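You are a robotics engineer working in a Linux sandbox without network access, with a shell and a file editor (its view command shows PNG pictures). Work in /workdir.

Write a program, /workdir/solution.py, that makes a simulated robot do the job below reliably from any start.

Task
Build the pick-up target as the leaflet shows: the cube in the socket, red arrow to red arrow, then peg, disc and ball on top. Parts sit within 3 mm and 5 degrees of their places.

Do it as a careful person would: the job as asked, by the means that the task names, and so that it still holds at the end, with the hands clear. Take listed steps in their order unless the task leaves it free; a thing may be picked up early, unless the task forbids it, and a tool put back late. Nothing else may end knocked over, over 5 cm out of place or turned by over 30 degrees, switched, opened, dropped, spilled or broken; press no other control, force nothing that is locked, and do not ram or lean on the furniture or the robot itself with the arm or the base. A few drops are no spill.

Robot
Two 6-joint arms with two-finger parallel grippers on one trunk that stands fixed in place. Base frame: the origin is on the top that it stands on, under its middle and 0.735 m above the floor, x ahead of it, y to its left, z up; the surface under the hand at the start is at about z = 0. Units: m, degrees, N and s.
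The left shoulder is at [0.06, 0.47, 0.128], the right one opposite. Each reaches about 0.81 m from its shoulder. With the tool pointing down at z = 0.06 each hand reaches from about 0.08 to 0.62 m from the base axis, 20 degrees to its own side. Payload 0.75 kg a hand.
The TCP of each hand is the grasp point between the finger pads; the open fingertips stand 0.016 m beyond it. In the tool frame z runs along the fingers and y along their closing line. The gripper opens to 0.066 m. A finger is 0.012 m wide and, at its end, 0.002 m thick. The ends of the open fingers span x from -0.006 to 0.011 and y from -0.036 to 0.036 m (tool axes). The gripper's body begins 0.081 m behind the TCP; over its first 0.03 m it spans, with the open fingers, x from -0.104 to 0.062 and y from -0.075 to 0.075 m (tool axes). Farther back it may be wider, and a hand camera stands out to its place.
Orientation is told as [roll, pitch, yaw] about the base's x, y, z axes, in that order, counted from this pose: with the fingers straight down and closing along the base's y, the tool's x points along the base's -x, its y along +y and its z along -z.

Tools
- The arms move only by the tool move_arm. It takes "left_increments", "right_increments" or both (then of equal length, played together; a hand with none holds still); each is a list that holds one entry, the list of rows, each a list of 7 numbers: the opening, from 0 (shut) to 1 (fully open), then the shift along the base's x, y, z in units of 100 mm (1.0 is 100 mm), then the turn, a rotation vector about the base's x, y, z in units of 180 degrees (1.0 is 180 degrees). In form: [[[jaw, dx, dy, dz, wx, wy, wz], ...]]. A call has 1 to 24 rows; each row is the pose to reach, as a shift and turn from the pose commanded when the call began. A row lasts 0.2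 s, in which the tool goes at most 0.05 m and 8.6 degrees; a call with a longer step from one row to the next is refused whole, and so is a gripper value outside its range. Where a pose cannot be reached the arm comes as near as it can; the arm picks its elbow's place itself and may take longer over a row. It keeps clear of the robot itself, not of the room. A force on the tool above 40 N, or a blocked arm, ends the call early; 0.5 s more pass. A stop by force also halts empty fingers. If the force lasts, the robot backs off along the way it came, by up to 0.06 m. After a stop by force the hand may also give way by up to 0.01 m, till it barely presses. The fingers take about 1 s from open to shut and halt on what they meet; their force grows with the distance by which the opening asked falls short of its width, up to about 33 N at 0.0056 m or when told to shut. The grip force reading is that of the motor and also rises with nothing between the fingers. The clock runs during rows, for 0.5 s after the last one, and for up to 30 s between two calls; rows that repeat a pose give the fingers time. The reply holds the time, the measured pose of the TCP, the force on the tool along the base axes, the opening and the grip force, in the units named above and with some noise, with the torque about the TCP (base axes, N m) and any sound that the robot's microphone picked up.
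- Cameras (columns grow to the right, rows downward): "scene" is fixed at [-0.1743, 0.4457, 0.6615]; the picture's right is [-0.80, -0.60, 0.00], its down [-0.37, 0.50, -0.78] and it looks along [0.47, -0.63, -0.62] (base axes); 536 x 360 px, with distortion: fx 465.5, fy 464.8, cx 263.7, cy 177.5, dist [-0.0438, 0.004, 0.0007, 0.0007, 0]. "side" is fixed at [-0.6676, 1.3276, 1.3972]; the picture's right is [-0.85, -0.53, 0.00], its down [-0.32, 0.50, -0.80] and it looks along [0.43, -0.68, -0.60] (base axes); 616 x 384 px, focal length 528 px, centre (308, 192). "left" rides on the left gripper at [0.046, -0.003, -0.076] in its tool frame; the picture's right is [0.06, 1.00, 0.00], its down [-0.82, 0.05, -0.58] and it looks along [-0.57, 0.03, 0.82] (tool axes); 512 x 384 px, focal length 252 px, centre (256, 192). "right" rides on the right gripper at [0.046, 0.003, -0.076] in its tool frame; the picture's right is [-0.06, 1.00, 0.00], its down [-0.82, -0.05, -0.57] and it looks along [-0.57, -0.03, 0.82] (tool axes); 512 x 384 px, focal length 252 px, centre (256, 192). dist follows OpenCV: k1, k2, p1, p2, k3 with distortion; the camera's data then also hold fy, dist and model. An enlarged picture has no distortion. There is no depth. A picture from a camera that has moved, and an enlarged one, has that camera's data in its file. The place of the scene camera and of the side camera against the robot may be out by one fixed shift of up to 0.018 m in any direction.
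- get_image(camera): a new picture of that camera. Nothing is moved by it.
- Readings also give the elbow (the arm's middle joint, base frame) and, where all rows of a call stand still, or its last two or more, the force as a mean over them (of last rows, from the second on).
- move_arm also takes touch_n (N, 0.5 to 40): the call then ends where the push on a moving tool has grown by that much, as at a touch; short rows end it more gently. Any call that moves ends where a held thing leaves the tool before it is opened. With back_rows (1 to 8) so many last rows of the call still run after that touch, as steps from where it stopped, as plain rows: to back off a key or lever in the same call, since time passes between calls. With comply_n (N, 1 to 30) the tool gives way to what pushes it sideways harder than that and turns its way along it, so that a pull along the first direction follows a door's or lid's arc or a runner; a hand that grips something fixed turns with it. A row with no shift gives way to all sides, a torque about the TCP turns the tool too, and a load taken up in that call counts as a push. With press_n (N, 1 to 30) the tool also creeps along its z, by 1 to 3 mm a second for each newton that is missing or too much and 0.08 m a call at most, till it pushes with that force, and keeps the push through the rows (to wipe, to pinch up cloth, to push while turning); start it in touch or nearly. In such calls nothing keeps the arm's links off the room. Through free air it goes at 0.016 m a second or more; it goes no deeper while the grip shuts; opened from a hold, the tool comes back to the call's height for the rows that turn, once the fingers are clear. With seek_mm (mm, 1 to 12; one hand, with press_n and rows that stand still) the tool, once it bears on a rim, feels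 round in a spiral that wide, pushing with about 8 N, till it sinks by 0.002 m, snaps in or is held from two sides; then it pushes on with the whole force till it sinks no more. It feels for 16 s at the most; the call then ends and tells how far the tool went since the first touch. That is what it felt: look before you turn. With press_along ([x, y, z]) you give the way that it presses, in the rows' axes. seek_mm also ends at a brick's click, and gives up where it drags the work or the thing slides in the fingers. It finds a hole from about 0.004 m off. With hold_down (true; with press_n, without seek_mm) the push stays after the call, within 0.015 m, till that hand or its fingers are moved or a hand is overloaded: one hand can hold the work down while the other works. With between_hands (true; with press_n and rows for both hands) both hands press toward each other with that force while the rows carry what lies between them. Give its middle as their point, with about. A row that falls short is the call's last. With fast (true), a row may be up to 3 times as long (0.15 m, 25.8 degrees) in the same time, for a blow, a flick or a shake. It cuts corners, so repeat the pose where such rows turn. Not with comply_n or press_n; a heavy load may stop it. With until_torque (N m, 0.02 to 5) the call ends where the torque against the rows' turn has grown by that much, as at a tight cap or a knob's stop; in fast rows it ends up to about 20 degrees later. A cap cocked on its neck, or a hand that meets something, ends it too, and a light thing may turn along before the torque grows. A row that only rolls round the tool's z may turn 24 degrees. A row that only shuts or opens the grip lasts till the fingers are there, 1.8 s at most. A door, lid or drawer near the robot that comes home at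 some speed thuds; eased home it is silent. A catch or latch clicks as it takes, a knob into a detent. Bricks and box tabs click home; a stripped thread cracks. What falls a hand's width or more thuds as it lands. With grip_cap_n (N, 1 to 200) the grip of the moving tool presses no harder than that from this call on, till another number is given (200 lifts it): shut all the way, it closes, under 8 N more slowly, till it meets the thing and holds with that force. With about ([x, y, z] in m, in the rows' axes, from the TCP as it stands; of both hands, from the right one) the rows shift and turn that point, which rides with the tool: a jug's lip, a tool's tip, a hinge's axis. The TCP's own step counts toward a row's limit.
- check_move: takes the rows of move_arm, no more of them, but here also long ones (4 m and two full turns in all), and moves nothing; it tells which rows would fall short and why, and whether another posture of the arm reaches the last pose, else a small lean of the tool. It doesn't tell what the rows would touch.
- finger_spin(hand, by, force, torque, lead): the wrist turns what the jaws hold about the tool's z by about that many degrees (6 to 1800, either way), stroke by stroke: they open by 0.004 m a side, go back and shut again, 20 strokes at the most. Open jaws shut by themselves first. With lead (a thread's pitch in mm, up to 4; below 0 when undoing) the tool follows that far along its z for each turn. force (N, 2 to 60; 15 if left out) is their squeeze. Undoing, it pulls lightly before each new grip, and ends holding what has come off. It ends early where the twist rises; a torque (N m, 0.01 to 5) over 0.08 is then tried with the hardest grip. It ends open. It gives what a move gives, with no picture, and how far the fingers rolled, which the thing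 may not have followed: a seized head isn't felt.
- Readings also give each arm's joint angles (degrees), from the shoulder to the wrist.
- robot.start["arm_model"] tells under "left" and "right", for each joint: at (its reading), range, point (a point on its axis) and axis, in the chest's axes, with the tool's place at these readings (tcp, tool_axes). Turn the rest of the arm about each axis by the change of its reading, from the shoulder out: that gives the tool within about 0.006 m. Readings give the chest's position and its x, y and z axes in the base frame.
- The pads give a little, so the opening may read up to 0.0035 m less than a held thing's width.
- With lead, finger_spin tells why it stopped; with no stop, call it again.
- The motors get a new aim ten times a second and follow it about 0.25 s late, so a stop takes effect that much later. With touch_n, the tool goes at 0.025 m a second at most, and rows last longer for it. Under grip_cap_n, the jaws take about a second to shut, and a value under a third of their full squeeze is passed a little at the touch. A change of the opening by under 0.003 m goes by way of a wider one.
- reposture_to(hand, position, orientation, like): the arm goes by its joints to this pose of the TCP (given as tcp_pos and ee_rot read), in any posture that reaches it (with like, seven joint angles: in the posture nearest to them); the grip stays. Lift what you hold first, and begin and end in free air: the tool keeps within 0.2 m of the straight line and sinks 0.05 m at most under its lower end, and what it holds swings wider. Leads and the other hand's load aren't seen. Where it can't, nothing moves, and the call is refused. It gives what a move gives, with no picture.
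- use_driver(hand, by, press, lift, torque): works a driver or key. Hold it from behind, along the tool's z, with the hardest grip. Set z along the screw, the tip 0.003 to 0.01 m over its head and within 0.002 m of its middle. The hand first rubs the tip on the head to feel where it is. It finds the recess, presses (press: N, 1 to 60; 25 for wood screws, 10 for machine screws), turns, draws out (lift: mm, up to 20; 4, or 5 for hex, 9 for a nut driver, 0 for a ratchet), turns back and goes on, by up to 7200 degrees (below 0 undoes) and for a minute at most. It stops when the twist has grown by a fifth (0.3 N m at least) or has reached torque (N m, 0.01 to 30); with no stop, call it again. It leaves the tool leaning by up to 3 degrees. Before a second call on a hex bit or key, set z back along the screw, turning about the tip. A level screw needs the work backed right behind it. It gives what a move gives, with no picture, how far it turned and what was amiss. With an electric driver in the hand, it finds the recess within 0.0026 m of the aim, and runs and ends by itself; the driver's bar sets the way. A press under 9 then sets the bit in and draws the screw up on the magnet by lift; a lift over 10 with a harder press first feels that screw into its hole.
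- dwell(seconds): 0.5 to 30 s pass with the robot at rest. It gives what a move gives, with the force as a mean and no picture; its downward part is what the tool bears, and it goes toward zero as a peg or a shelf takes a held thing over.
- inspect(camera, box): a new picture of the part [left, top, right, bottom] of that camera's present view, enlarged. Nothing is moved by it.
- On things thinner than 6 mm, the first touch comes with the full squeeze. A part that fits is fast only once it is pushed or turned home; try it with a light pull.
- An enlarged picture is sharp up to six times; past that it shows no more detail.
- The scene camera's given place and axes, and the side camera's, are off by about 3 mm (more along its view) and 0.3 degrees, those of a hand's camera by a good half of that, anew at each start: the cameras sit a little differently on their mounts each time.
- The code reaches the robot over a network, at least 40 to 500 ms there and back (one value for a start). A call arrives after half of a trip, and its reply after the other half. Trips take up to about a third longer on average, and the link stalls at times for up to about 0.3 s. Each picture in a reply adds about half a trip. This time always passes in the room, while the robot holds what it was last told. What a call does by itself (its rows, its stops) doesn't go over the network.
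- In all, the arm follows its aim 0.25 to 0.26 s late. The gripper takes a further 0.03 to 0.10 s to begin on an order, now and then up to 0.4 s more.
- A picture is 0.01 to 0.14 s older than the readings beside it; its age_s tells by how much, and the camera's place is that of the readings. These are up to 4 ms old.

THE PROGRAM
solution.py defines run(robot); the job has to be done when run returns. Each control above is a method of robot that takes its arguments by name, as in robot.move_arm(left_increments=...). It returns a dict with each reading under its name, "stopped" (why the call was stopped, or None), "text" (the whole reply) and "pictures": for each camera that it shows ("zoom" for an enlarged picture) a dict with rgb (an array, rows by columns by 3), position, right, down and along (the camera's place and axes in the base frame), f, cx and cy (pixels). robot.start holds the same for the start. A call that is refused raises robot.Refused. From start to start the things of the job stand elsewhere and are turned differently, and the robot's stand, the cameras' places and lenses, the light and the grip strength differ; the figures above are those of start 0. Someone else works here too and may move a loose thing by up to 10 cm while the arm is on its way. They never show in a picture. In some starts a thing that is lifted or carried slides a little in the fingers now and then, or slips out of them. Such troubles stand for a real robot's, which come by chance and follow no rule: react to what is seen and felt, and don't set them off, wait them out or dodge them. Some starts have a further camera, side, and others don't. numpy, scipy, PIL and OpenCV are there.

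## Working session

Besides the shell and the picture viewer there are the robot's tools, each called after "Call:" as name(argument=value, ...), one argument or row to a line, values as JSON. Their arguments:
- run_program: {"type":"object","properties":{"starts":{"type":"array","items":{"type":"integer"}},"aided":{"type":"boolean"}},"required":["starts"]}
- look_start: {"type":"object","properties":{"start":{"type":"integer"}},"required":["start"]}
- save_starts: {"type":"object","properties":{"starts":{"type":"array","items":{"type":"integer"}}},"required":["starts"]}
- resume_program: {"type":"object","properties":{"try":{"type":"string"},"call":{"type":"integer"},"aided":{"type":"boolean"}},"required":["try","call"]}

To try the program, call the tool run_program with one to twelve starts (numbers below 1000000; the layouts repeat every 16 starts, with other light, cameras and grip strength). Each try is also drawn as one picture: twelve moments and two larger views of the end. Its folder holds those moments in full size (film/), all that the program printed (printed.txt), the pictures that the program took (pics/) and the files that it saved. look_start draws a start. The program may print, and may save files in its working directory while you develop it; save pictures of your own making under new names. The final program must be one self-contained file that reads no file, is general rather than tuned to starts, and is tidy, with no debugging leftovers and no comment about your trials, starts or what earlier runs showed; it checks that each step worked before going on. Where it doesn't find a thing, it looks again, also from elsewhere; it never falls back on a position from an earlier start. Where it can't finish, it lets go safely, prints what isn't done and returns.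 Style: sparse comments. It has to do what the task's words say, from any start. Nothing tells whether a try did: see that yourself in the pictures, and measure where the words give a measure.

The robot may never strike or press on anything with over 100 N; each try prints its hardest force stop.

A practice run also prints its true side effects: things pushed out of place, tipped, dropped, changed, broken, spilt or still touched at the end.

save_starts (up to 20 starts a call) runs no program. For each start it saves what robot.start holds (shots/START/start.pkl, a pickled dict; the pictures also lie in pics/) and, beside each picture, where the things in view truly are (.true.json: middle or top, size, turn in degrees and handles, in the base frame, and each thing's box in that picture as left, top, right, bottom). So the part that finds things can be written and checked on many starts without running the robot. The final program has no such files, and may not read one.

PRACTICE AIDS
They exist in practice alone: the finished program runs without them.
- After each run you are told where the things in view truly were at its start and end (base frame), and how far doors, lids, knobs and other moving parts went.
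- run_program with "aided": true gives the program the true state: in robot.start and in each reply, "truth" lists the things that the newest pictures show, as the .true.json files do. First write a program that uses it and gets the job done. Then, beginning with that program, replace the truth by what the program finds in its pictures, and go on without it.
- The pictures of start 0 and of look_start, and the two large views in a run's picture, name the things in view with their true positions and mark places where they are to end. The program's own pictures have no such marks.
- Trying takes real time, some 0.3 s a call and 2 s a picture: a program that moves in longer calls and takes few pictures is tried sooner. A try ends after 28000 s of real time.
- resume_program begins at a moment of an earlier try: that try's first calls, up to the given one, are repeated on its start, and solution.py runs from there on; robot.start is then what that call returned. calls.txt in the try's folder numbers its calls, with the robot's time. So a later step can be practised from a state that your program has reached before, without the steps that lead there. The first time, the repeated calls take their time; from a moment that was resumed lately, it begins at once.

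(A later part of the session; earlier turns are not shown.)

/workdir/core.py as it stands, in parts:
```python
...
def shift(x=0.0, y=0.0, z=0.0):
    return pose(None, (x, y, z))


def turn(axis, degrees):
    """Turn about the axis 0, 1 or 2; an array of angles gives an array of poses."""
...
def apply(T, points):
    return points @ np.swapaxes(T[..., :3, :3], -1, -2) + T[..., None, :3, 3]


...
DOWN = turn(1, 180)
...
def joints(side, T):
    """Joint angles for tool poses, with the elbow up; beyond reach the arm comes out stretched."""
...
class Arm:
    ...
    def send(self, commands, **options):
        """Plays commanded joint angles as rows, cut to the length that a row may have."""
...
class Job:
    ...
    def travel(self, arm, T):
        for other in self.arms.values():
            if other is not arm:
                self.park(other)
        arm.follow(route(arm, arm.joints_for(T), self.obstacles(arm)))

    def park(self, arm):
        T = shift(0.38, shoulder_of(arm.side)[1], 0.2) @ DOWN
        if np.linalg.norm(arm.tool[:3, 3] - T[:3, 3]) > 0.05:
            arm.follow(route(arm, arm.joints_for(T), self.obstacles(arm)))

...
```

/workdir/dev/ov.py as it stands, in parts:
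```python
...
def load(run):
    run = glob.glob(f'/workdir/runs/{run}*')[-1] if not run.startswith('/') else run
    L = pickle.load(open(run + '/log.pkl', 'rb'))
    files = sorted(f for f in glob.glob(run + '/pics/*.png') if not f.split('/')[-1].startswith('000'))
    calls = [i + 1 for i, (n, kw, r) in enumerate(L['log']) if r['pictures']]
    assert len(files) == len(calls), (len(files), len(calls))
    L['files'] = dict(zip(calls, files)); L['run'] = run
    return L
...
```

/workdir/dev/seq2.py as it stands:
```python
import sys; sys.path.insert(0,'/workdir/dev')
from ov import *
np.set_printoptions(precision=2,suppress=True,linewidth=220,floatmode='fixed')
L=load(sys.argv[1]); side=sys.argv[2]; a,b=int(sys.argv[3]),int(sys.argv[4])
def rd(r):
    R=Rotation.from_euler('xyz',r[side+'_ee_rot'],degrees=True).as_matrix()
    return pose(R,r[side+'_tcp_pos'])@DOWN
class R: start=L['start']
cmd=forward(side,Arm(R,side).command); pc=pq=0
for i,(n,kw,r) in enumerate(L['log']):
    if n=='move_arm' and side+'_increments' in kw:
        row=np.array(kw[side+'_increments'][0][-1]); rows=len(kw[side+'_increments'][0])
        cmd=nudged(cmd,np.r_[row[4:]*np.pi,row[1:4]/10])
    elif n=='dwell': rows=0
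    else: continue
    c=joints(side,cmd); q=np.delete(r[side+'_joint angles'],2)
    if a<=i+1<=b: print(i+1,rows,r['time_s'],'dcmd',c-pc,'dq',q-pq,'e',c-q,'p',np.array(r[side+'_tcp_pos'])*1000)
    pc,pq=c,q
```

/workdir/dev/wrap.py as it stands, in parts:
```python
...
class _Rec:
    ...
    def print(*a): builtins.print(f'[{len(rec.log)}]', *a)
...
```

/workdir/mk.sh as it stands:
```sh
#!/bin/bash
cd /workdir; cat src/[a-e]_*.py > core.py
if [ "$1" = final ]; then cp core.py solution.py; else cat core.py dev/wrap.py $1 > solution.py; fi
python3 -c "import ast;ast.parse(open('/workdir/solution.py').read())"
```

```bash
cd /workdir && python3 dev/seq2.py 011 right 2 400 | sed 's/-0.00/ 0.00/g; s/  */ /g'
```

```text
2 11 5.8 dcmd [70.65 37.89 42.36 -1.65 91.13 10.07] dq [70.80 38.30 42.90 -1.30 91.40 10.30] e [-0.15 -0.41 -0.54 -0.35 -0.27 -0.23] p [247.10 52.60 174.30]
3 5 7.4 dcmd [ 0.00 -1.01 7.55 -0.01 -6.54 0.17] dq [-0.10 0.50 7.00 -0.10 -6.60 0.00] e [-0.05 -1.92 0.01 -0.25 -0.21 -0.07] p [248.20 54.20 133.20]
4 1 8.3 dcmd [0.00 0.00 0.00 0.00 0.00 0.00] dq [ 0.00 -0.10 0.10 0.00 0.00 0.00] e [-0.05 -1.82 -0.09 -0.25 -0.21 -0.07] p [248.20 54.10 133.20]
5 1 9.2 dcmd [0.00 0.00 0.00 0.00 0.00 0.00] dq [0.00 0.00 0.00 0.00 0.00 0.00] e [-0.05 -1.82 -0.09 -0.25 -0.21 -0.07] p [248.20 54.00 133.30]
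6 1 10.0 dcmd [0.00 0.00 0.00 0.00 0.00 0.00] dq [ 0.00 0.00 0.00 0.00 -0.10 0.00] e [-0.05 -1.82 -0.09 -0.25 -0.11 -0.07] p [248.20 53.90 133.40]
7 5 11.7 dcmd [ 0.00 1.01 -7.55 0.01 6.54 -0.17] dq [ 0.00 -0.40 -6.60 0.00 6.20 -0.10] e [-0.05 -0.41 -1.04 -0.25 0.23 -0.13] p [247.90 52.30 171.20]
8 1 12.6 dcmd [0.00 0.00 0.00 0.00 0.00 0.00] dq [0.00 0.00 0.00 0.00 0.10 0.00] e [-0.05 -0.41 -1.04 -0.25 0.13 -0.13] p [248.00 52.30 171.40]
9 1 13.4 dcmd [0.00 0.00 0.00 0.00 0.00 0.00] dq [ 0.00 0.10 -0.10 0.00 0.00 0.00] e [-0.05 -0.51 -0.94 -0.25 0.13 -0.13] p [248.00 52.40 171.60]
10 1 14.3 dcmd [0.00 0.00 0.00 0.00 0.00 0.00] dq [0.00 0.00 0.00 0.00 0.00 0.00] e [-0.05 -0.51 -0.94 -0.25 0.13 -0.13] p [248.10 52.40 171.70]
11 5 15.9 dcmd [ 0.00 -1.01 7.55 -0.01 -6.54 0.17] dq [ 0.00 0.30 6.70 0.00 -6.20 0.00] e [-0.05 -1.82 -0.09 -0.25 -0.21 0.03] p [248.40 53.60 133.50]
12 1 16.8 dcmd [0.00 0.00 0.00 0.00 0.00 0.00] dq [ 0.00 -0.10 0.10 0.00 0.00 0.00] e [-0.05 -1.72 -0.19 -0.25 -0.21 0.03] p [248.50 53.50 133.50]
13 1 17.6 dcmd [0.00 0.00 0.00 0.00 0.00 0.00] dq [0.00 0.00 0.00 0.00 0.00 0.00] e [-0.05 -1.72 -0.19 -0.25 -0.21 0.03] p [248.50 53.40 133.60]
14 1 18.5 dcmd [0.00 0.00 0.00 0.00 0.00 0.00] dq [0.00 0.00 0.00 0.00 0.00 0.00] e [-0.05 -1.72 -0.19 -0.25 -0.21 0.03] p [248.50 53.40 133.70]
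15 5 20.1 dcmd [ 0.00 1.01 -7.55 0.01 6.54 -0.17] dq [ 0.00 -0.40 -6.80 0.00 6.20 0.00] e [-0.05 -0.31 -0.94 -0.25 0.13 -0.13] p [248.00 52.30 172.90]
16 1 21.0 dcmd [0.00 0.00 0.00 0.00 0.00 0.00] dq [ 0.00 0.10 -0.10 0.00 0.00 0.00] e [-0.05 -0.41 -0.84 -0.25 0.13 -0.13] p [248.00 52.30 173.10]
17 1 21.8 dcmd [0.00 0.00 0.00 0.00 0.00 0.00] dq [0.00 0.00 0.00 0.00 0.10 0.00] e [-0.05 -0.41 -0.84 -0.25 0.03 -0.13] p [248.10 52.40 173.20]
18 1 22.7 dcmd [0.00 0.00 0.00 0.00 0.00 0.00] dq [0.00 0.00 0.00 0.00 0.00 0.00] e [-0.05 -0.41 -0.84 -0.25 0.03 -0.13] p [248.10 52.40 173.30]
19 10 25.4 dcmd [ 0.00 -1.01 7.55 -0.01 -6.54 0.17] dq [ 0.00 0.30 6.70 0.00 -6.20 0.00] e [-0.05 -1.72 0.01 -0.25 -0.31 0.03] p [248.90 54.00 135.30]
20 1 26.2 dcmd [0.00 0.00 0.00 0.00 0.00 0.00] dq [ 0.00 -0.10 0.00 0.00 -0.10 0.00] e [-0.05 -1.62 0.01 -0.25 -0.21 0.03] p [248.90 53.90 135.30]
21 1 27.1 dcmd [0.00 0.00 0.00 0.00 0.00 0.00] dq [0.00 0.00 0.00 0.00 0.00 0.00] e [-0.05 -1.62 0.01 -0.25 -0.21 0.03] p [248.90 53.80 135.40]
22 1 27.9 dcmd [0.00 0.00 0.00 0.00 0.00 0.00] dq [0.00 0.00 0.10 0.00 0.00 0.00] e [-0.05 -1.62 -0.09 -0.25 -0.21 0.03] p [248.90 53.80 135.50]
23 10 30.6 dcmd [ 0.00 1.01 -7.55 0.01 6.54 -0.17] dq [ 0.00 -0.30 -6.80 0.00 6.30 0.00] e [-0.05 -0.31 -0.84 -0.25 0.03 -0.13] p [248.50 52.30 174.60]
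24 1 31.4 dcmd [0.00 0.00 0.00 0.00 0.00 0.00] dq [ 0.00 0.00 -0.10 0.00 0.00 0.00] e [-0.05 -0.31 -0.74 -0.25 0.03 -0.13] p [248.60 52.30 174.60]
25 1 32.3 dcmd [0.00 0.00 0.00 0.00 0.00 0.00] dq [0.00 0.00 0.00 0.00 0.00 0.00] e [-0.05 -0.31 -0.74 -0.25 0.03 -0.13] p [248.60 52.40 174.70]
26 1 33.1 dcmd [0.00 0.00 0.00 0.00 0.00 0.00] dq [0.00 0.00 0.00 0.00 0.00 0.00] e [-0.05 -0.31 -0.74 -0.25 0.03 -0.13] p [248.70 52.40 174.70]
27 10 35.8 dcmd [ 0.00 -1.01 7.55 -0.01 -6.54 0.17] dq [ 0.00 0.30 6.90 0.00 -6.30 0.00] e [-0.05 -1.62 -0.09 -0.25 -0.21 0.03] p [249.00 53.40 134.90]
28 1 36.7 dcmd [0.00 0.00 0.00 0.00 0.00 0.00] dq [0.00 0.00 0.10 0.00 0.00 0.00] e [-0.05 -1.62 -0.19 -0.25 -0.21 0.03] p [249.00 53.40 135.00]
29 1 37.5 dcmd [0.00 0.00 0.00 0.00 0.00 0.00] dq [0.00 0.00 0.00 0.00 0.00 0.00] e [-0.05 -1.62 -0.19 -0.25 -0.21 0.03] p [249.00 53.30 135.00]
30 1 38.5 dcmd [0.00 0.00 0.00 0.00 0.00 0.00] dq [ 0.00 -0.10 0.00 0.00 0.00 0.00] e [-0.05 -1.52 -0.19 -0.25 -0.21 0.03] p [249.00 53.30 135.10]
31 10 41.1 dcmd [ 0.00 1.01 -7.55 0.01 6.54 -0.17] dq [-0.10 -0.30 -6.80 0.00 6.30 0.00] e [ 0.05 -0.21 -0.94 -0.25 0.03 -0.13] p [248.90 52.10 174.40]
32 1 42.0 dcmd [0.00 0.00 0.00 0.00 0.00 0.00] dq [ 0.00 0.00 -0.10 0.00 0.00 0.00] e [ 0.05 -0.21 -0.84 -0.25 0.03 -0.13] p [248.90 52.10 174.50]
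33 1 42.9 dcmd [0.00 0.00 0.00 0.00 0.00 0.00] dq [0.00 0.00 0.00 0.00 0.00 0.00] e [ 0.05 -0.21 -0.84 -0.25 0.03 -0.13] p [249.00 52.20 174.60]
34 1 43.8 dcmd [0.00 0.00 0.00 0.00 0.00 0.00] dq [0.00 0.10 0.00 0.00 0.00 0.00] e [ 0.05 -0.31 -0.84 -0.25 0.03 -0.13] p [249.00 52.30 174.60]
35 10 46.4 dcmd [ 0.00 -1.01 7.55 -0.01 -6.54 0.17] dq [ 0.00 0.30 6.70 -0.10 -6.30 0.00] e [ 0.05 -1.62 0.01 -0.15 -0.21 0.03] p [249.60 53.80 136.40]
36 1 47.3 dcmd [ 0.00 2.60 0.00 0.00 0.00 0.00] dq [ 0.00 0.90 0.50 0.00 -0.30 0.00] e [ 0.05 0.08 -0.49 -0.15 0.09 0.03] p [249.40 52.90 124.10]
37 1 48.1 dcmd [ 0.00 -2.60 0.00 0.00 0.00 0.00] dq [ 0.00 -0.20 0.10 0.00 0.20 0.00] e [ 0.05 -2.32 -0.59 -0.15 -0.11 0.03] p [249.10 52.10 126.00]
38 1 49.0 dcmd [ 0.00 2.60 0.00 0.00 0.00 0.00] dq [ 0.00 0.50 -0.10 0.10 0.00 0.00] e [ 0.05 -0.22 -0.49 -0.25 -0.11 0.03] p [249.10 52.50 121.30]
39 1 49.8 dcmd [ 0.00 -2.60 0.00 0.00 0.00 0.00] dq [ 0.00 -0.60 -0.10 0.00 0.10 0.00] e [ 0.05 -2.22 -0.39 -0.25 -0.21 0.03] p [249.10 52.80 127.50]
40 1 50.8 dcmd [ 0.00 2.60 0.00 0.00 0.00 0.00] dq [ 0.00 0.10 0.60 0.00 -0.60 0.00] e [ 0.05 0.28 -0.99 -0.25 0.39 0.03] p [249.10 52.70 123.30]
41 1 51.6 dcmd [ 0.00 -2.60 0.00 0.00 0.00 0.00] dq [ 0.00 -0.10 -0.20 -0.10 0.40 0.00] e [ 0.05 -2.22 -0.79 -0.15 -0.01 0.03] p [248.70 51.70 125.50]
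42 10 54.2 dcmd [ 0.00 2.60 0.00 0.00 0.00 0.00] dq [ 0.00 0.70 -0.20 0.10 0.10 0.00] e [ 0.05 -0.32 -0.59 -0.25 -0.11 0.03] p [248.80 52.10 119.60]
43 10 56.9 dcmd [ 0.00 -2.60 0.00 0.00 0.00 0.00] dq [ 0.00 -0.70 -0.30 -0.20 0.20 0.00] e [ 0.05 -2.22 -0.29 -0.05 -0.31 0.03] p [249.40 52.40 127.90]
44 10 59.6 dcmd [ 0.00 2.60 0.00 0.00 0.00 0.00] dq [ 0.00 0.60 0.30 0.20 -0.30 0.00] e [ 0.05 -0.22 -0.59 -0.25 -0.01 0.03] p [248.90 52.60 121.40]
45 10 62.2 dcmd [ 0.00 -2.60 0.00 0.00 0.00 0.00] dq [ 0.00 -0.90 -0.20 -0.10 0.10 0.00] e [ 0.05 -1.92 -0.39 -0.15 -0.11 0.03] p [249.30 53.00 131.10]
46 10 64.9 dcmd [ 0.00 2.60 0.00 0.00 0.00 0.00] dq [ 0.00 0.70 0.50 -0.10 -0.30 0.00] e [ 0.05 -0.02 -0.89 -0.05 0.19 0.03] p [249.40 52.20 121.50]
47 10 67.7 dcmd [ 0.00 -2.60 0.00 0.00 0.00 0.00] dq [ 0.00 -0.40 -0.60 0.10 0.50 0.00] e [ 0.05 -2.22 -0.29 -0.15 -0.31 0.03] p [249.30 52.40 128.30]
48 1 68.7 dcmd [ 0.00 0.00 1.40 0.00 0.00 0.00] dq [ 0.00 -0.40 1.40 0.00 -0.50 0.00] e [ 0.05 -1.82 -0.29 -0.15 0.19 0.03] p [248.00 49.30 123.90]
49 1 69.6 dcmd [ 0.00 0.00 -1.40 0.00 0.00 0.00] dq [ 0.00 -0.10 -1.00 0.00 0.30 0.00] e [ 0.05 -1.72 -0.69 -0.15 -0.11 0.03] p [249.10 51.70 131.00]
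50 1 70.4 dcmd [ 0.00 0.00 1.40 0.00 0.00 0.00] dq [0.00 0.00 0.50 0.00 0.00 0.00] e [ 0.05 -1.72 0.21 -0.15 -0.11 0.03] p [248.20 50.10 127.70]
51 1 71.5 dcmd [ 0.00 0.00 -1.40 0.00 0.00 0.00] dq [ 0.00 0.00 -0.80 0.00 -0.10 0.00] e [ 0.05 -1.72 -0.39 -0.15 -0.01 0.03] p [249.50 53.20 133.00]
52 1 72.3 dcmd [ 0.00 0.00 1.40 0.00 0.00 0.00] dq [ 0.00 0.00 1.60 0.00 -0.20 0.00] e [ 0.05 -1.72 -0.59 -0.15 0.19 0.03] p [247.70 48.90 123.90]
53 1 73.3 dcmd [ 0.00 0.00 -1.40 0.00 0.00 0.00] dq [ 0.00 -0.10 -1.50 0.00 0.30 0.00] e [ 0.05 -1.62 -0.49 -0.15 -0.11 0.03] p [249.00 52.30 133.20]
54 10 76.0 dcmd [ 0.00 0.00 1.40 0.00 0.00 0.00] dq [ 0.00 0.00 1.20 0.00 -0.30 0.00] e [ 0.05 -1.62 -0.29 -0.15 0.19 0.03] p [248.10 49.50 126.90]
55 10 78.6 dcmd [ 0.00 0.00 -1.40 0.00 0.00 0.00] dq [ 0.00 -0.10 -0.90 0.00 0.00 0.00] e [ 0.05 -1.52 -0.79 -0.15 0.19 0.03] p [249.40 52.70 133.00]
56 10 81.3 dcmd [ 0.00 0.00 1.40 0.00 0.00 0.00] dq [ 0.00 -0.10 1.10 -0.10 0.00 0.00] e [ 0.05 -1.42 -0.49 -0.05 0.19 0.03] p [248.20 49.10 127.10]
57 10 84.0 dcmd [ 0.00 0.00 -1.40 0.00 0.00 0.00] dq [ 0.00 -0.10 -1.50 0.00 0.60 0.00] e [ 0.05 -1.32 -0.39 -0.05 -0.41 0.03] p [249.30 51.70 136.40]
58 10 86.7 dcmd [ 0.00 0.00 1.40 0.00 0.00 0.00] dq [ 0.00 0.00 1.50 0.20 -0.60 0.00] e [ 0.05 -1.32 -0.49 -0.25 0.19 0.03] p [247.50 49.10 128.40]
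59 10 89.3 dcmd [ 0.00 0.00 -1.40 0.00 0.00 0.00] dq [ 0.00 -0.10 -1.40 0.00 0.60 0.00] e [ 0.05 -1.22 -0.49 -0.25 -0.41 0.03] p [248.60 51.60 136.40]
60 1 90.2 dcmd [0.00 0.00 0.00 0.00 1.00 0.00] dq [0.00 0.00 0.00 0.00 0.70 0.00] e [ 0.05 -1.22 -0.49 -0.25 -0.11 0.03] p [247.60 49.20 136.40]
61 1 91.0 dcmd [ 0.00 0.00 0.00 0.00 -1.00 0.00] dq [ 0.00 0.00 -0.10 0.00 -0.80 0.00] e [ 0.05 -1.22 -0.39 -0.25 -0.31 0.03] p [248.70 51.90 136.70]
62 1 91.9 dcmd [0.00 0.00 0.00 0.00 1.00 0.00] dq [0.00 0.00 0.30 0.00 0.30 0.00] e [ 0.05 -1.22 -0.69 -0.25 0.39 0.03] p [248.20 50.70 135.40]
63 1 92.8 dcmd [ 0.00 0.00 0.00 0.00 -1.00 0.00] dq [ 0.00 0.00 0.10 -0.20 -0.20 0.00] e [ 0.05 -1.22 -0.79 -0.05 -0.41 0.03] p [248.80 50.50 135.20]
64 1 93.6 dcmd [0.00 0.00 0.00 0.00 1.00 0.00] dq [0.00 0.00 0.00 0.10 0.00 0.00] e [ 0.05 -1.22 -0.79 -0.15 0.59 0.03] p [248.60 50.40 135.40]
65 1 94.8 dcmd [ 0.00 0.00 0.00 0.00 -1.00 0.00] dq [ 0.00 0.00 -0.70 -0.10 -0.20 0.00] e [ 0.05 -1.22 -0.09 -0.05 -0.21 0.03] p [250.00 53.20 139.40]
66 10 97.4 dcmd [0.00 0.00 0.00 0.00 1.00 0.00] dq [ 0.00 -0.10 0.20 0.10 0.80 0.00] e [ 0.05 -1.12 -0.29 -0.15 -0.01 0.03] p [248.50 50.20 138.20]
67 10 100.1 dcmd [ 0.00 0.00 0.00 0.00 -1.00 0.00] dq [ 0.00 0.00 0.30 0.00 -0.70 0.00] e [ 0.05 -1.12 -0.59 -0.15 -0.31 0.03] p [249.30 51.80 137.30]
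68 10 102.7 dcmd [0.00 0.00 0.00 0.00 1.00 0.00] dq [ 0.00 0.00 -0.10 0.00 0.60 0.00] e [ 0.05 -1.12 -0.49 -0.15 0.09 0.03] p [248.30 49.90 137.70]
69 10 105.4 dcmd [ 0.00 0.00 0.00 0.00 -1.00 0.00] dq [ 0.00 0.00 0.20 0.00 -0.60 0.00] e [ 0.05 -1.12 -0.69 -0.15 -0.31 0.03] p [248.70 51.20 136.90]
70 10 108.0 dcmd [0.00 0.00 0.00 0.00 1.00 0.00] dq [ 0.00 -0.10 -0.60 0.00 1.00 0.00] e [ 0.05 -1.02 -0.09 -0.15 -0.31 0.03] p [248.20 50.00 140.50]
71 10 110.7 dcmd [ 0.00 0.00 0.00 0.00 -1.00 0.00] dq [ 0.00 0.00 0.20 0.00 -1.00 0.00] e [ 0.05 -1.02 -0.29 -0.15 -0.31 0.03] p [249.10 52.20 139.70]
72 1 111.5 dcmd [ 0.60 0.00 0.00 0.00 0.00 0.00] dq [0.30 0.00 0.00 0.10 0.00 0.00] e [ 0.35 -1.02 -0.29 -0.25 -0.31 0.03] p [246.40 53.80 140.00]
73 1 112.4 dcmd [-0.60 0.00 0.00 0.00 0.00 0.00] dq [-0.20 0.00 0.00 0.00 -0.10 -0.10] e [-0.05 -1.02 -0.29 -0.25 -0.21 0.13] p [248.20 53.00 140.00]
74 1 113.3 dcmd [0.60 0.00 0.00 0.00 0.00 0.00] dq [ 0.50 0.00 -0.10 -0.20 0.00 0.10] e [ 0.05 -1.02 -0.19 -0.05 -0.21 0.03] p [243.90 54.80 140.00]
75 1 114.1 dcmd [-0.60 0.00 0.00 0.00 0.00 0.00] dq [-0.50 0.00 0.20 0.10 -0.30 0.00] e [-0.05 -1.02 -0.39 -0.15 0.09 0.03] p [249.20 53.50 139.50]
76 1 115.0 dcmd [0.60 0.00 0.00 0.00 0.00 0.00] dq [ 0.60 0.00 -0.10 -0.20 0.00 0.00] e [-0.05 -1.02 -0.29 0.05 0.09 0.03] p [244.00 55.30 139.30]
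77 1 115.8 dcmd [-0.60 0.00 0.00 0.00 0.00 0.00] dq [-0.70 0.00 0.20 0.30 0.30 -0.10] e [ 0.05 -1.02 -0.49 -0.25 -0.21 0.13] p [249.30 52.20 139.40]
78 10 118.6 dcmd [ 0.60 0.00 0.00 0.00 0.00 0.00] dq [ 0.50 0.00 -0.20 -0.10 0.00 0.10] e [ 0.15 -1.02 -0.29 -0.15 -0.21 0.03] p [244.60 54.20 139.70]
79 10 121.3 dcmd [-0.60 0.00 0.00 0.00 0.00 0.00] dq [-0.30 0.00 0.30 -0.20 -0.30 0.00] e [-0.15 -1.02 -0.59 0.05 0.09 0.03] p [248.10 53.20 138.80]
80 10 124.0 dcmd [ 0.60 0.00 0.00 0.00 0.00 0.00] dq [ 0.30 0.00 0.20 0.10 -0.30 0.00] e [ 0.15 -1.02 -0.79 -0.05 0.39 0.03] p [245.70 54.30 137.80]
81 10 126.6 dcmd [-0.60 0.00 0.00 0.00 0.00 0.00] dq [-0.30 -0.10 0.10 0.00 0.00 -0.10] e [-0.15 -0.92 -0.89 -0.05 0.39 0.13] p [247.70 53.50 137.80]
82 10 129.3 dcmd [ 0.60 0.00 0.00 0.00 0.00 0.00] dq [ 0.20 0.00 -0.10 0.10 0.00 0.00] e [ 0.25 -0.92 -0.79 -0.15 0.39 0.13] p [245.70 54.00 137.90]
83 10 132.0 dcmd [-0.60 0.00 0.00 0.00 0.00 0.00] dq [-0.30 0.00 0.10 0.00 0.00 -0.10] e [-0.05 -0.92 -0.89 -0.15 0.39 0.23] p [249.00 52.90 138.20]
```

```bash
cd /workdir && cat > dev/e7.py <<'EOF'
def _run(robot):
    job = Job(robot); side = 'right'; s = 1; rng = np.random.default_rng(0); point = np.array([[0, 0, 0.04]])
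    arm = job.arms[side]; job.park(job.arms['left'])
    T0 = shift(0.25, 0.03, 0.15) @ turn(2, 60) @ turn(1, -8) @ DOWN
    job.travel(arm, shift(z=0.03) @ T0)
    def ramp(to, n, still=0):
        a = arm.command.copy(); return [a + (to - a) * (k + 1) / n for k in range(n)] + [to] * still
    variants = {
        'vert5': lambda T, q: (joints(side, shift(z=0.03) @ T), 5),
        'vert12': lambda T, q: (joints(side, shift(z=0.03) @ T), 12),
        'all4': lambda T, q: (q + np.array([1.5, -4, -2.5, 1.5, 2.5, 1.5]), 4),
        'all10': lambda T, q: (q + np.array([1.5, -4, -2.5, 1.5, 2.5, 1.5]), 10),
        'allsmall3': lambda T, q: (q + np.array([0.8, -3, -1.5, 0.8, 1.2, 0.8]), 3),
    }
    for name, f in variants.items():
        errs = []
        for k in range(7):
            T = shift(*rng.normal(0, 0.0015, 3)) @ T0; q = joints(side, T)
            a, n = f(T, q)
            arm.send(ramp(a, 4, 1)); arm.send(ramp(q, n, 1))
            e = (apply(arm.tool, point) - apply(T, point))[0] * 1000; errs.append(e)
            print(name, e, q - arm.q)
        print('==', name, np.std(errs[1:], 0))
EOF
./mk.sh dev/e7.py
```

```text
(no output)
```

Call:
run_program(
  starts=[8],
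  aided=true,
)

```text
start 8: the program ran to its end; ended at 142 s after 72 calls; force stops 0; side effects: none; picture: runs/012_start8/film.png
truly, at the start (base frame, m): drilled cube middle [0.162, 0.189, 0.025], turned 94.0 degrees; round peg middle [0.255, -0.212, 0.048], turned 90.0 degrees; cup disc middle [0.247, 0.195, 0.013], turned -7.0 degrees; hard ball middle [0.318, -0.159, 0.025], turned 150.0 degrees; leaflet middle [0.48, -0.077, 0.133], turned -93.0 degrees; tennis ball middle [0.565, -0.45, 0.033], turned -90.0 degrees; camera middle [0.535, 0.45, 0.044], turned -65.0 degrees; clipboard middle [0.365, -0.57, 0.009], turned -93.0 degrees
truly, at the end (base frame, m): drilled cube middle [0.162, 0.189, 0.025], turned 94.0 degrees; round peg middle [0.255, -0.212, 0.048], turned 90.0 degrees; cup disc middle [0.247, 0.195, 0.013], turned -7.0 degrees; hard ball middle [0.318, -0.159, 0.025], turned 150.0 degrees; camera middle [0.535, 0.45, 0.044], turned -65.0 degrees; leaflet middle [0.48, -0.077, 0.133], turned -93.0 degrees
-1.64 -1.08 -9.04] [-0.04 -0.79 -0.27 -0.19 -0.02  0.07]
[10] vert5 [  0.58  -1.81 -15.72] [ 0.19 -1.62 -0.08 -0.15 -0.1   0.38]
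[12] vert5 [ -0.36  -2.08 -15.99] [ 0.11 -1.6  -0.16 -0.16 -0.15  0.2 ]
[14] vert5 [ -1.34  -1.23 -14.27] [ 0.   -1.46 -0.09 -0.21 -0.15  0.2 ]
[16] vert5 [-1.88 -0.75 -7.9 ] [-0.08 -0.72 -0.17 -0.18 -0.09  0.13]
[16] == vert5 [0.84 0.5  3.13]
[18] vert12 [ -1.99  -1.07 -11.85] [-0.1  -1.1  -0.25 -0.14 -0.04  0.1 ]
[20] vert12 [ -0.76  -1.85 -10.3 ] [ 0.06 -0.92 -0.28 -0.15 -0.1   0.25]
[22] vert12 [ -0.6   -1.89 -14.38] [ 0.06 -1.38 -0.24 -0.12 -0.09  0.25]
[24] vert12 [ -0.3   -1.95 -13.29] [ 0.08 -1.18 -0.39 -0.09  0.06  0.26]
[26] vert12 [-1.54 -1.01 -8.33] [-0.08 -0.82 -0.09 -0.09 -0.19  0.02]
[28] vert12 [ -0.56  -1.57 -12.2 ] [ 0.08 -1.11 -0.31 -0.17  0.03  0.27]
[30] vert12 [ -1.41  -1.12 -12.49] [-0.09 -1.15 -0.29 -0.03  0.03 -0.01]
[30] == vert12 [0.46 0.37 1.99]
[32] all4 [-1.83 -0.77 -2.43] [-0.08 -0.06 -0.32 -0.17  0.    0.04]
[34] all4 [-1.88 -0.88 -1.89] [ 0.01 -0.09 -0.15 -0.39 -0.2   0.06]
[36] all4 [-1.2  -0.5  -2.38] [ 0.02 -0.27  0.05 -0.29 -0.24  0.06]
[38] all4 [-1.71  0.07 -3.22] [-0.01 -0.24 -0.17 -0.37  0.07  0.03]
[40] all4 [-1.83 -1.56 -2.48] [-0.01  0.14 -0.67 -0.27  0.17  0.02]
[42] all4 [-0.95 -0.62 -2.45] [ 0.01 -0.17 -0.13 -0.18 -0.07  0.13]
[44] all4 [-2.22 -0.27 -1.95] [ 0.05 -0.17 -0.03 -0.59 -0.21  0.13]
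[44] == all4 [0.43 0.51 0.44]
[46] all10 [-2.58  0.02 -2.97] [-0.13 -0.37  0.13 -0.29 -0.32 -0.1 ]
[48] all10 [-2.16 -0.54 -3.01] [-0.02 -0.26 -0.07 -0.4  -0.21  0.03]
[50] all10 [-2.43 -0.72 -2.26] [-0.2  -0.04 -0.31 -0.03 -0.04 -0.3 ]
[52] all10 [-2.3   0.05 -2.58] [-0.04 -0.27  0.01 -0.44 -0.18 -0.28]
[54] all10 [-2.32 -0.63 -2.75] [-0.08 -0.14 -0.24 -0.29 -0.08  0.05]
[56] all10 [-2.63 -0.07 -2.32] [-0.15 -0.14 -0.17 -0.25 -0.06 -0.12]
[58] all10 [-2.34 -0.89 -3.32] [-0.03 -0.17 -0.28 -0.4  -0.09  0.03]
[58] == all10 [0.14 0.34 0.37]
[60] allsmall3 [-1.93 -0.22 -1.11] [-0.08 -0.16  0.1  -0.25 -0.31 -0.14]
[62] allsmall3 [-2.49 -0.27 -1.58] [-0.08 -0.19  0.07 -0.36 -0.33 -0.13]
[64] allsmall3 [-1.8   0.05 -2.27] [-0.13 -0.05 -0.32 -0.12  0.19 -0.12]
[66] allsmall3 [-1.93 -1.32 -5.22] [-0.04 -0.35 -0.33 -0.23 -0.1  -0.02]
[68] allsmall3 [-2.07 -0.69 -3.44] [-0.11 -0.17 -0.31 -0.17  0.   -0.09]
[70] allsmall3 [-2.12 -0.15 -2.44] [-0.08 -0.37  0.23 -0.28 -0.42 -0.14]
[72] allsmall3 [-1.61 -0.54 -1.84] [-0.09 -0.03 -0.26 -0.13  0.01 -0.17]
[72] == allsmall3 [0.28 0.45 1.23]
[72] cpu 0 sim 142.0
```

```bash
cd /workdir && head -12 runs/012_start8/printed.txt
```

```text
[4] vert5 [ -1.47  -1.48 -13.61] [-0.05 -1.39 -0.07 -0.1  -0.25  0.14]
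[6] vert5 [ -0.76  -0.79 -12.68] [ 0.03 -1.49  0.27 -0.19 -0.37  0.14]
[8] vert5 [-1.64 -1.08 -9.04] [-0.04 -0.79 -0.27 -0.19 -0.02  0.07]
[10] vert5 [  0.58  -1.81 -15.72] [ 0.19 -1.62 -0.08 -0.15 -0.1   0.38]
[12] vert5 [ -0.36  -2.08 -15.99] [ 0.11 -1.6  -0.16 -0.16 -0.15  0.2 ]
[14] vert5 [ -1.34  -1.23 -14.27] [ 0.   -1.46 -0.09 -0.21 -0.15  0.2 ]
[16] vert5 [-1.88 -0.75 -7.9 ] [-0.08 -0.72 -0.17 -0.18 -0.09  0.13]
[16] == vert5 [0.84 0.5  3.13]
[18] vert12 [ -1.99  -1.07 -11.85] [-0.1  -1.1  -0.25 -0.14 -0.04  0.1 ]
[20] vert12 [ -0.76  -1.85 -10.3 ] [ 0.06 -0.92 -0.28 -0.15 -0.1   0.25]
[22] vert12 [ -0.6   -1.89 -14.38] [ 0.06 -1.38 -0.24 -0.12 -0.09  0.25]
[24] vert12 [ -0.3   -1.95 -13.29] [ 0.08 -1.18 -0.39 -0.09  0.06  0.26]
```

```bash
cd /workdir && cat > dev/lay.py <<'EOF'
import json,glob,numpy as np
N={'drilled cube':'cube','round peg':'peg','cup disc':'disc','hard ball':'ball'}
def layout(s):
    d={}
    for f in glob.glob(f'/workdir/shots/{s}/pics/*.true.json'):
        j=json.load(open(f)); j=j if isinstance(j,list) else j.get('things',j)
        for t in j: d[N.get(t['name'],t['name'])]=t
    return d
if __name__=='__main__':
  for s in range(16):
    d=layout(s); p=np.array(d['peg']['centre'][:2])+(-0.008,0.162)
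    print(s,'plate',p.round(2),*[f"{n}({(d[n]['centre'][0]-p[0])*100:.0f},{(d[n]['centre'][1]-p[1])*100:.0f})" for n in d if n!='peg'], d['leaflet']['yaw'])
EOF
python3 dev/lay.py
```

```text
0 plate [ 0.25 -0.05] cube(9,-10) disc(-12,13) ball(1,-10) leaflet(25,-1) tennis ball(32,-40) clipboard(12,-52) -93.0
1 plate [0.2 0. ] cube(-4,29) disc(-3,14) ball(3,-7) leaflet(24,-8) tennis ball(32,-40) camera(29,50) -94.0
2 plate [ 0.25 -0.05] cube(7,38) disc(-11,23) ball(9,-18) leaflet(22,11) tennis ball(32,-40) -89.0
3 plate [ 0.35 -0.05] cube(-17,-3) disc(17,34) ball(-2,5) leaflet(23,-9) tennis ball(32,-40) -79.0
4 plate [ 0.25 -0.05] cube(-11,2) disc(3,-9) ball(8,4) leaflet(25,-1) -94.0
5 plate [ 0.25 -0.05] cube(4,30) disc(-12,-2) ball(-6,-29) leaflet(18,-8) tennis ball(32,-40) clipboard(12,-52) -80.0
6 plate [ 0.2 -0.1] cube(8,35) disc(8,-11) ball(-2,-9) leaflet(24,-8) tennis ball(32,-40) clipboard(12,-52) -92.0
7 plate [0.2  0.05] cube(-12,14) disc(1,24) ball(-8,-14) leaflet(22,10) tennis ball(32,-40) camera(29,50) -85.0
8 plate [ 0.25 -0.05] cube(-8,24) disc(0,24) ball(7,-11) leaflet(23,-3) tennis ball(32,-40) camera(29,50) clipboard(12,-52) -93.0
9 plate [0.3 0. ] cube(-12,12) disc(3,13) ball(2,-10) leaflet(25,1) tennis ball(32,-40) -89.0
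10 plate [ 0.2  -0.05] cube(8,19) disc(-1,18) ball(10,-20) leaflet(26,2) tennis ball(32,-40) clipboard(12,-52) camera(29,50) -89.0
11 plate [ 0.25 -0.1 ] cube(9,-2) disc(-0,9) ball(-1,-32) leaflet(24,-1) -92.0
12 plate [ 0.3 -0.1] cube(-1,11) disc(-4,35) ball(-6,2) leaflet(17,1) tennis ball(32,-40) clipboard(12,-52) -96.0
13 plate [0.25 0.1 ] cube(0,14) disc(-3,21) ball(-1,6) clipboard(12,-52) tennis ball(32,-40) camera(29,50) leaflet(19,3) -94.0
14 plate [0.25 0.05] cube(10,-10) disc(6,15) ball(14,-24) leaflet(26,2) tennis ball(32,-40) clipboard(12,-52) -90.0
15 plate [0.3 0.1] cube(-3,11) disc(-22,10) ball(5,-29) leaflet(17,2) -86.0
```

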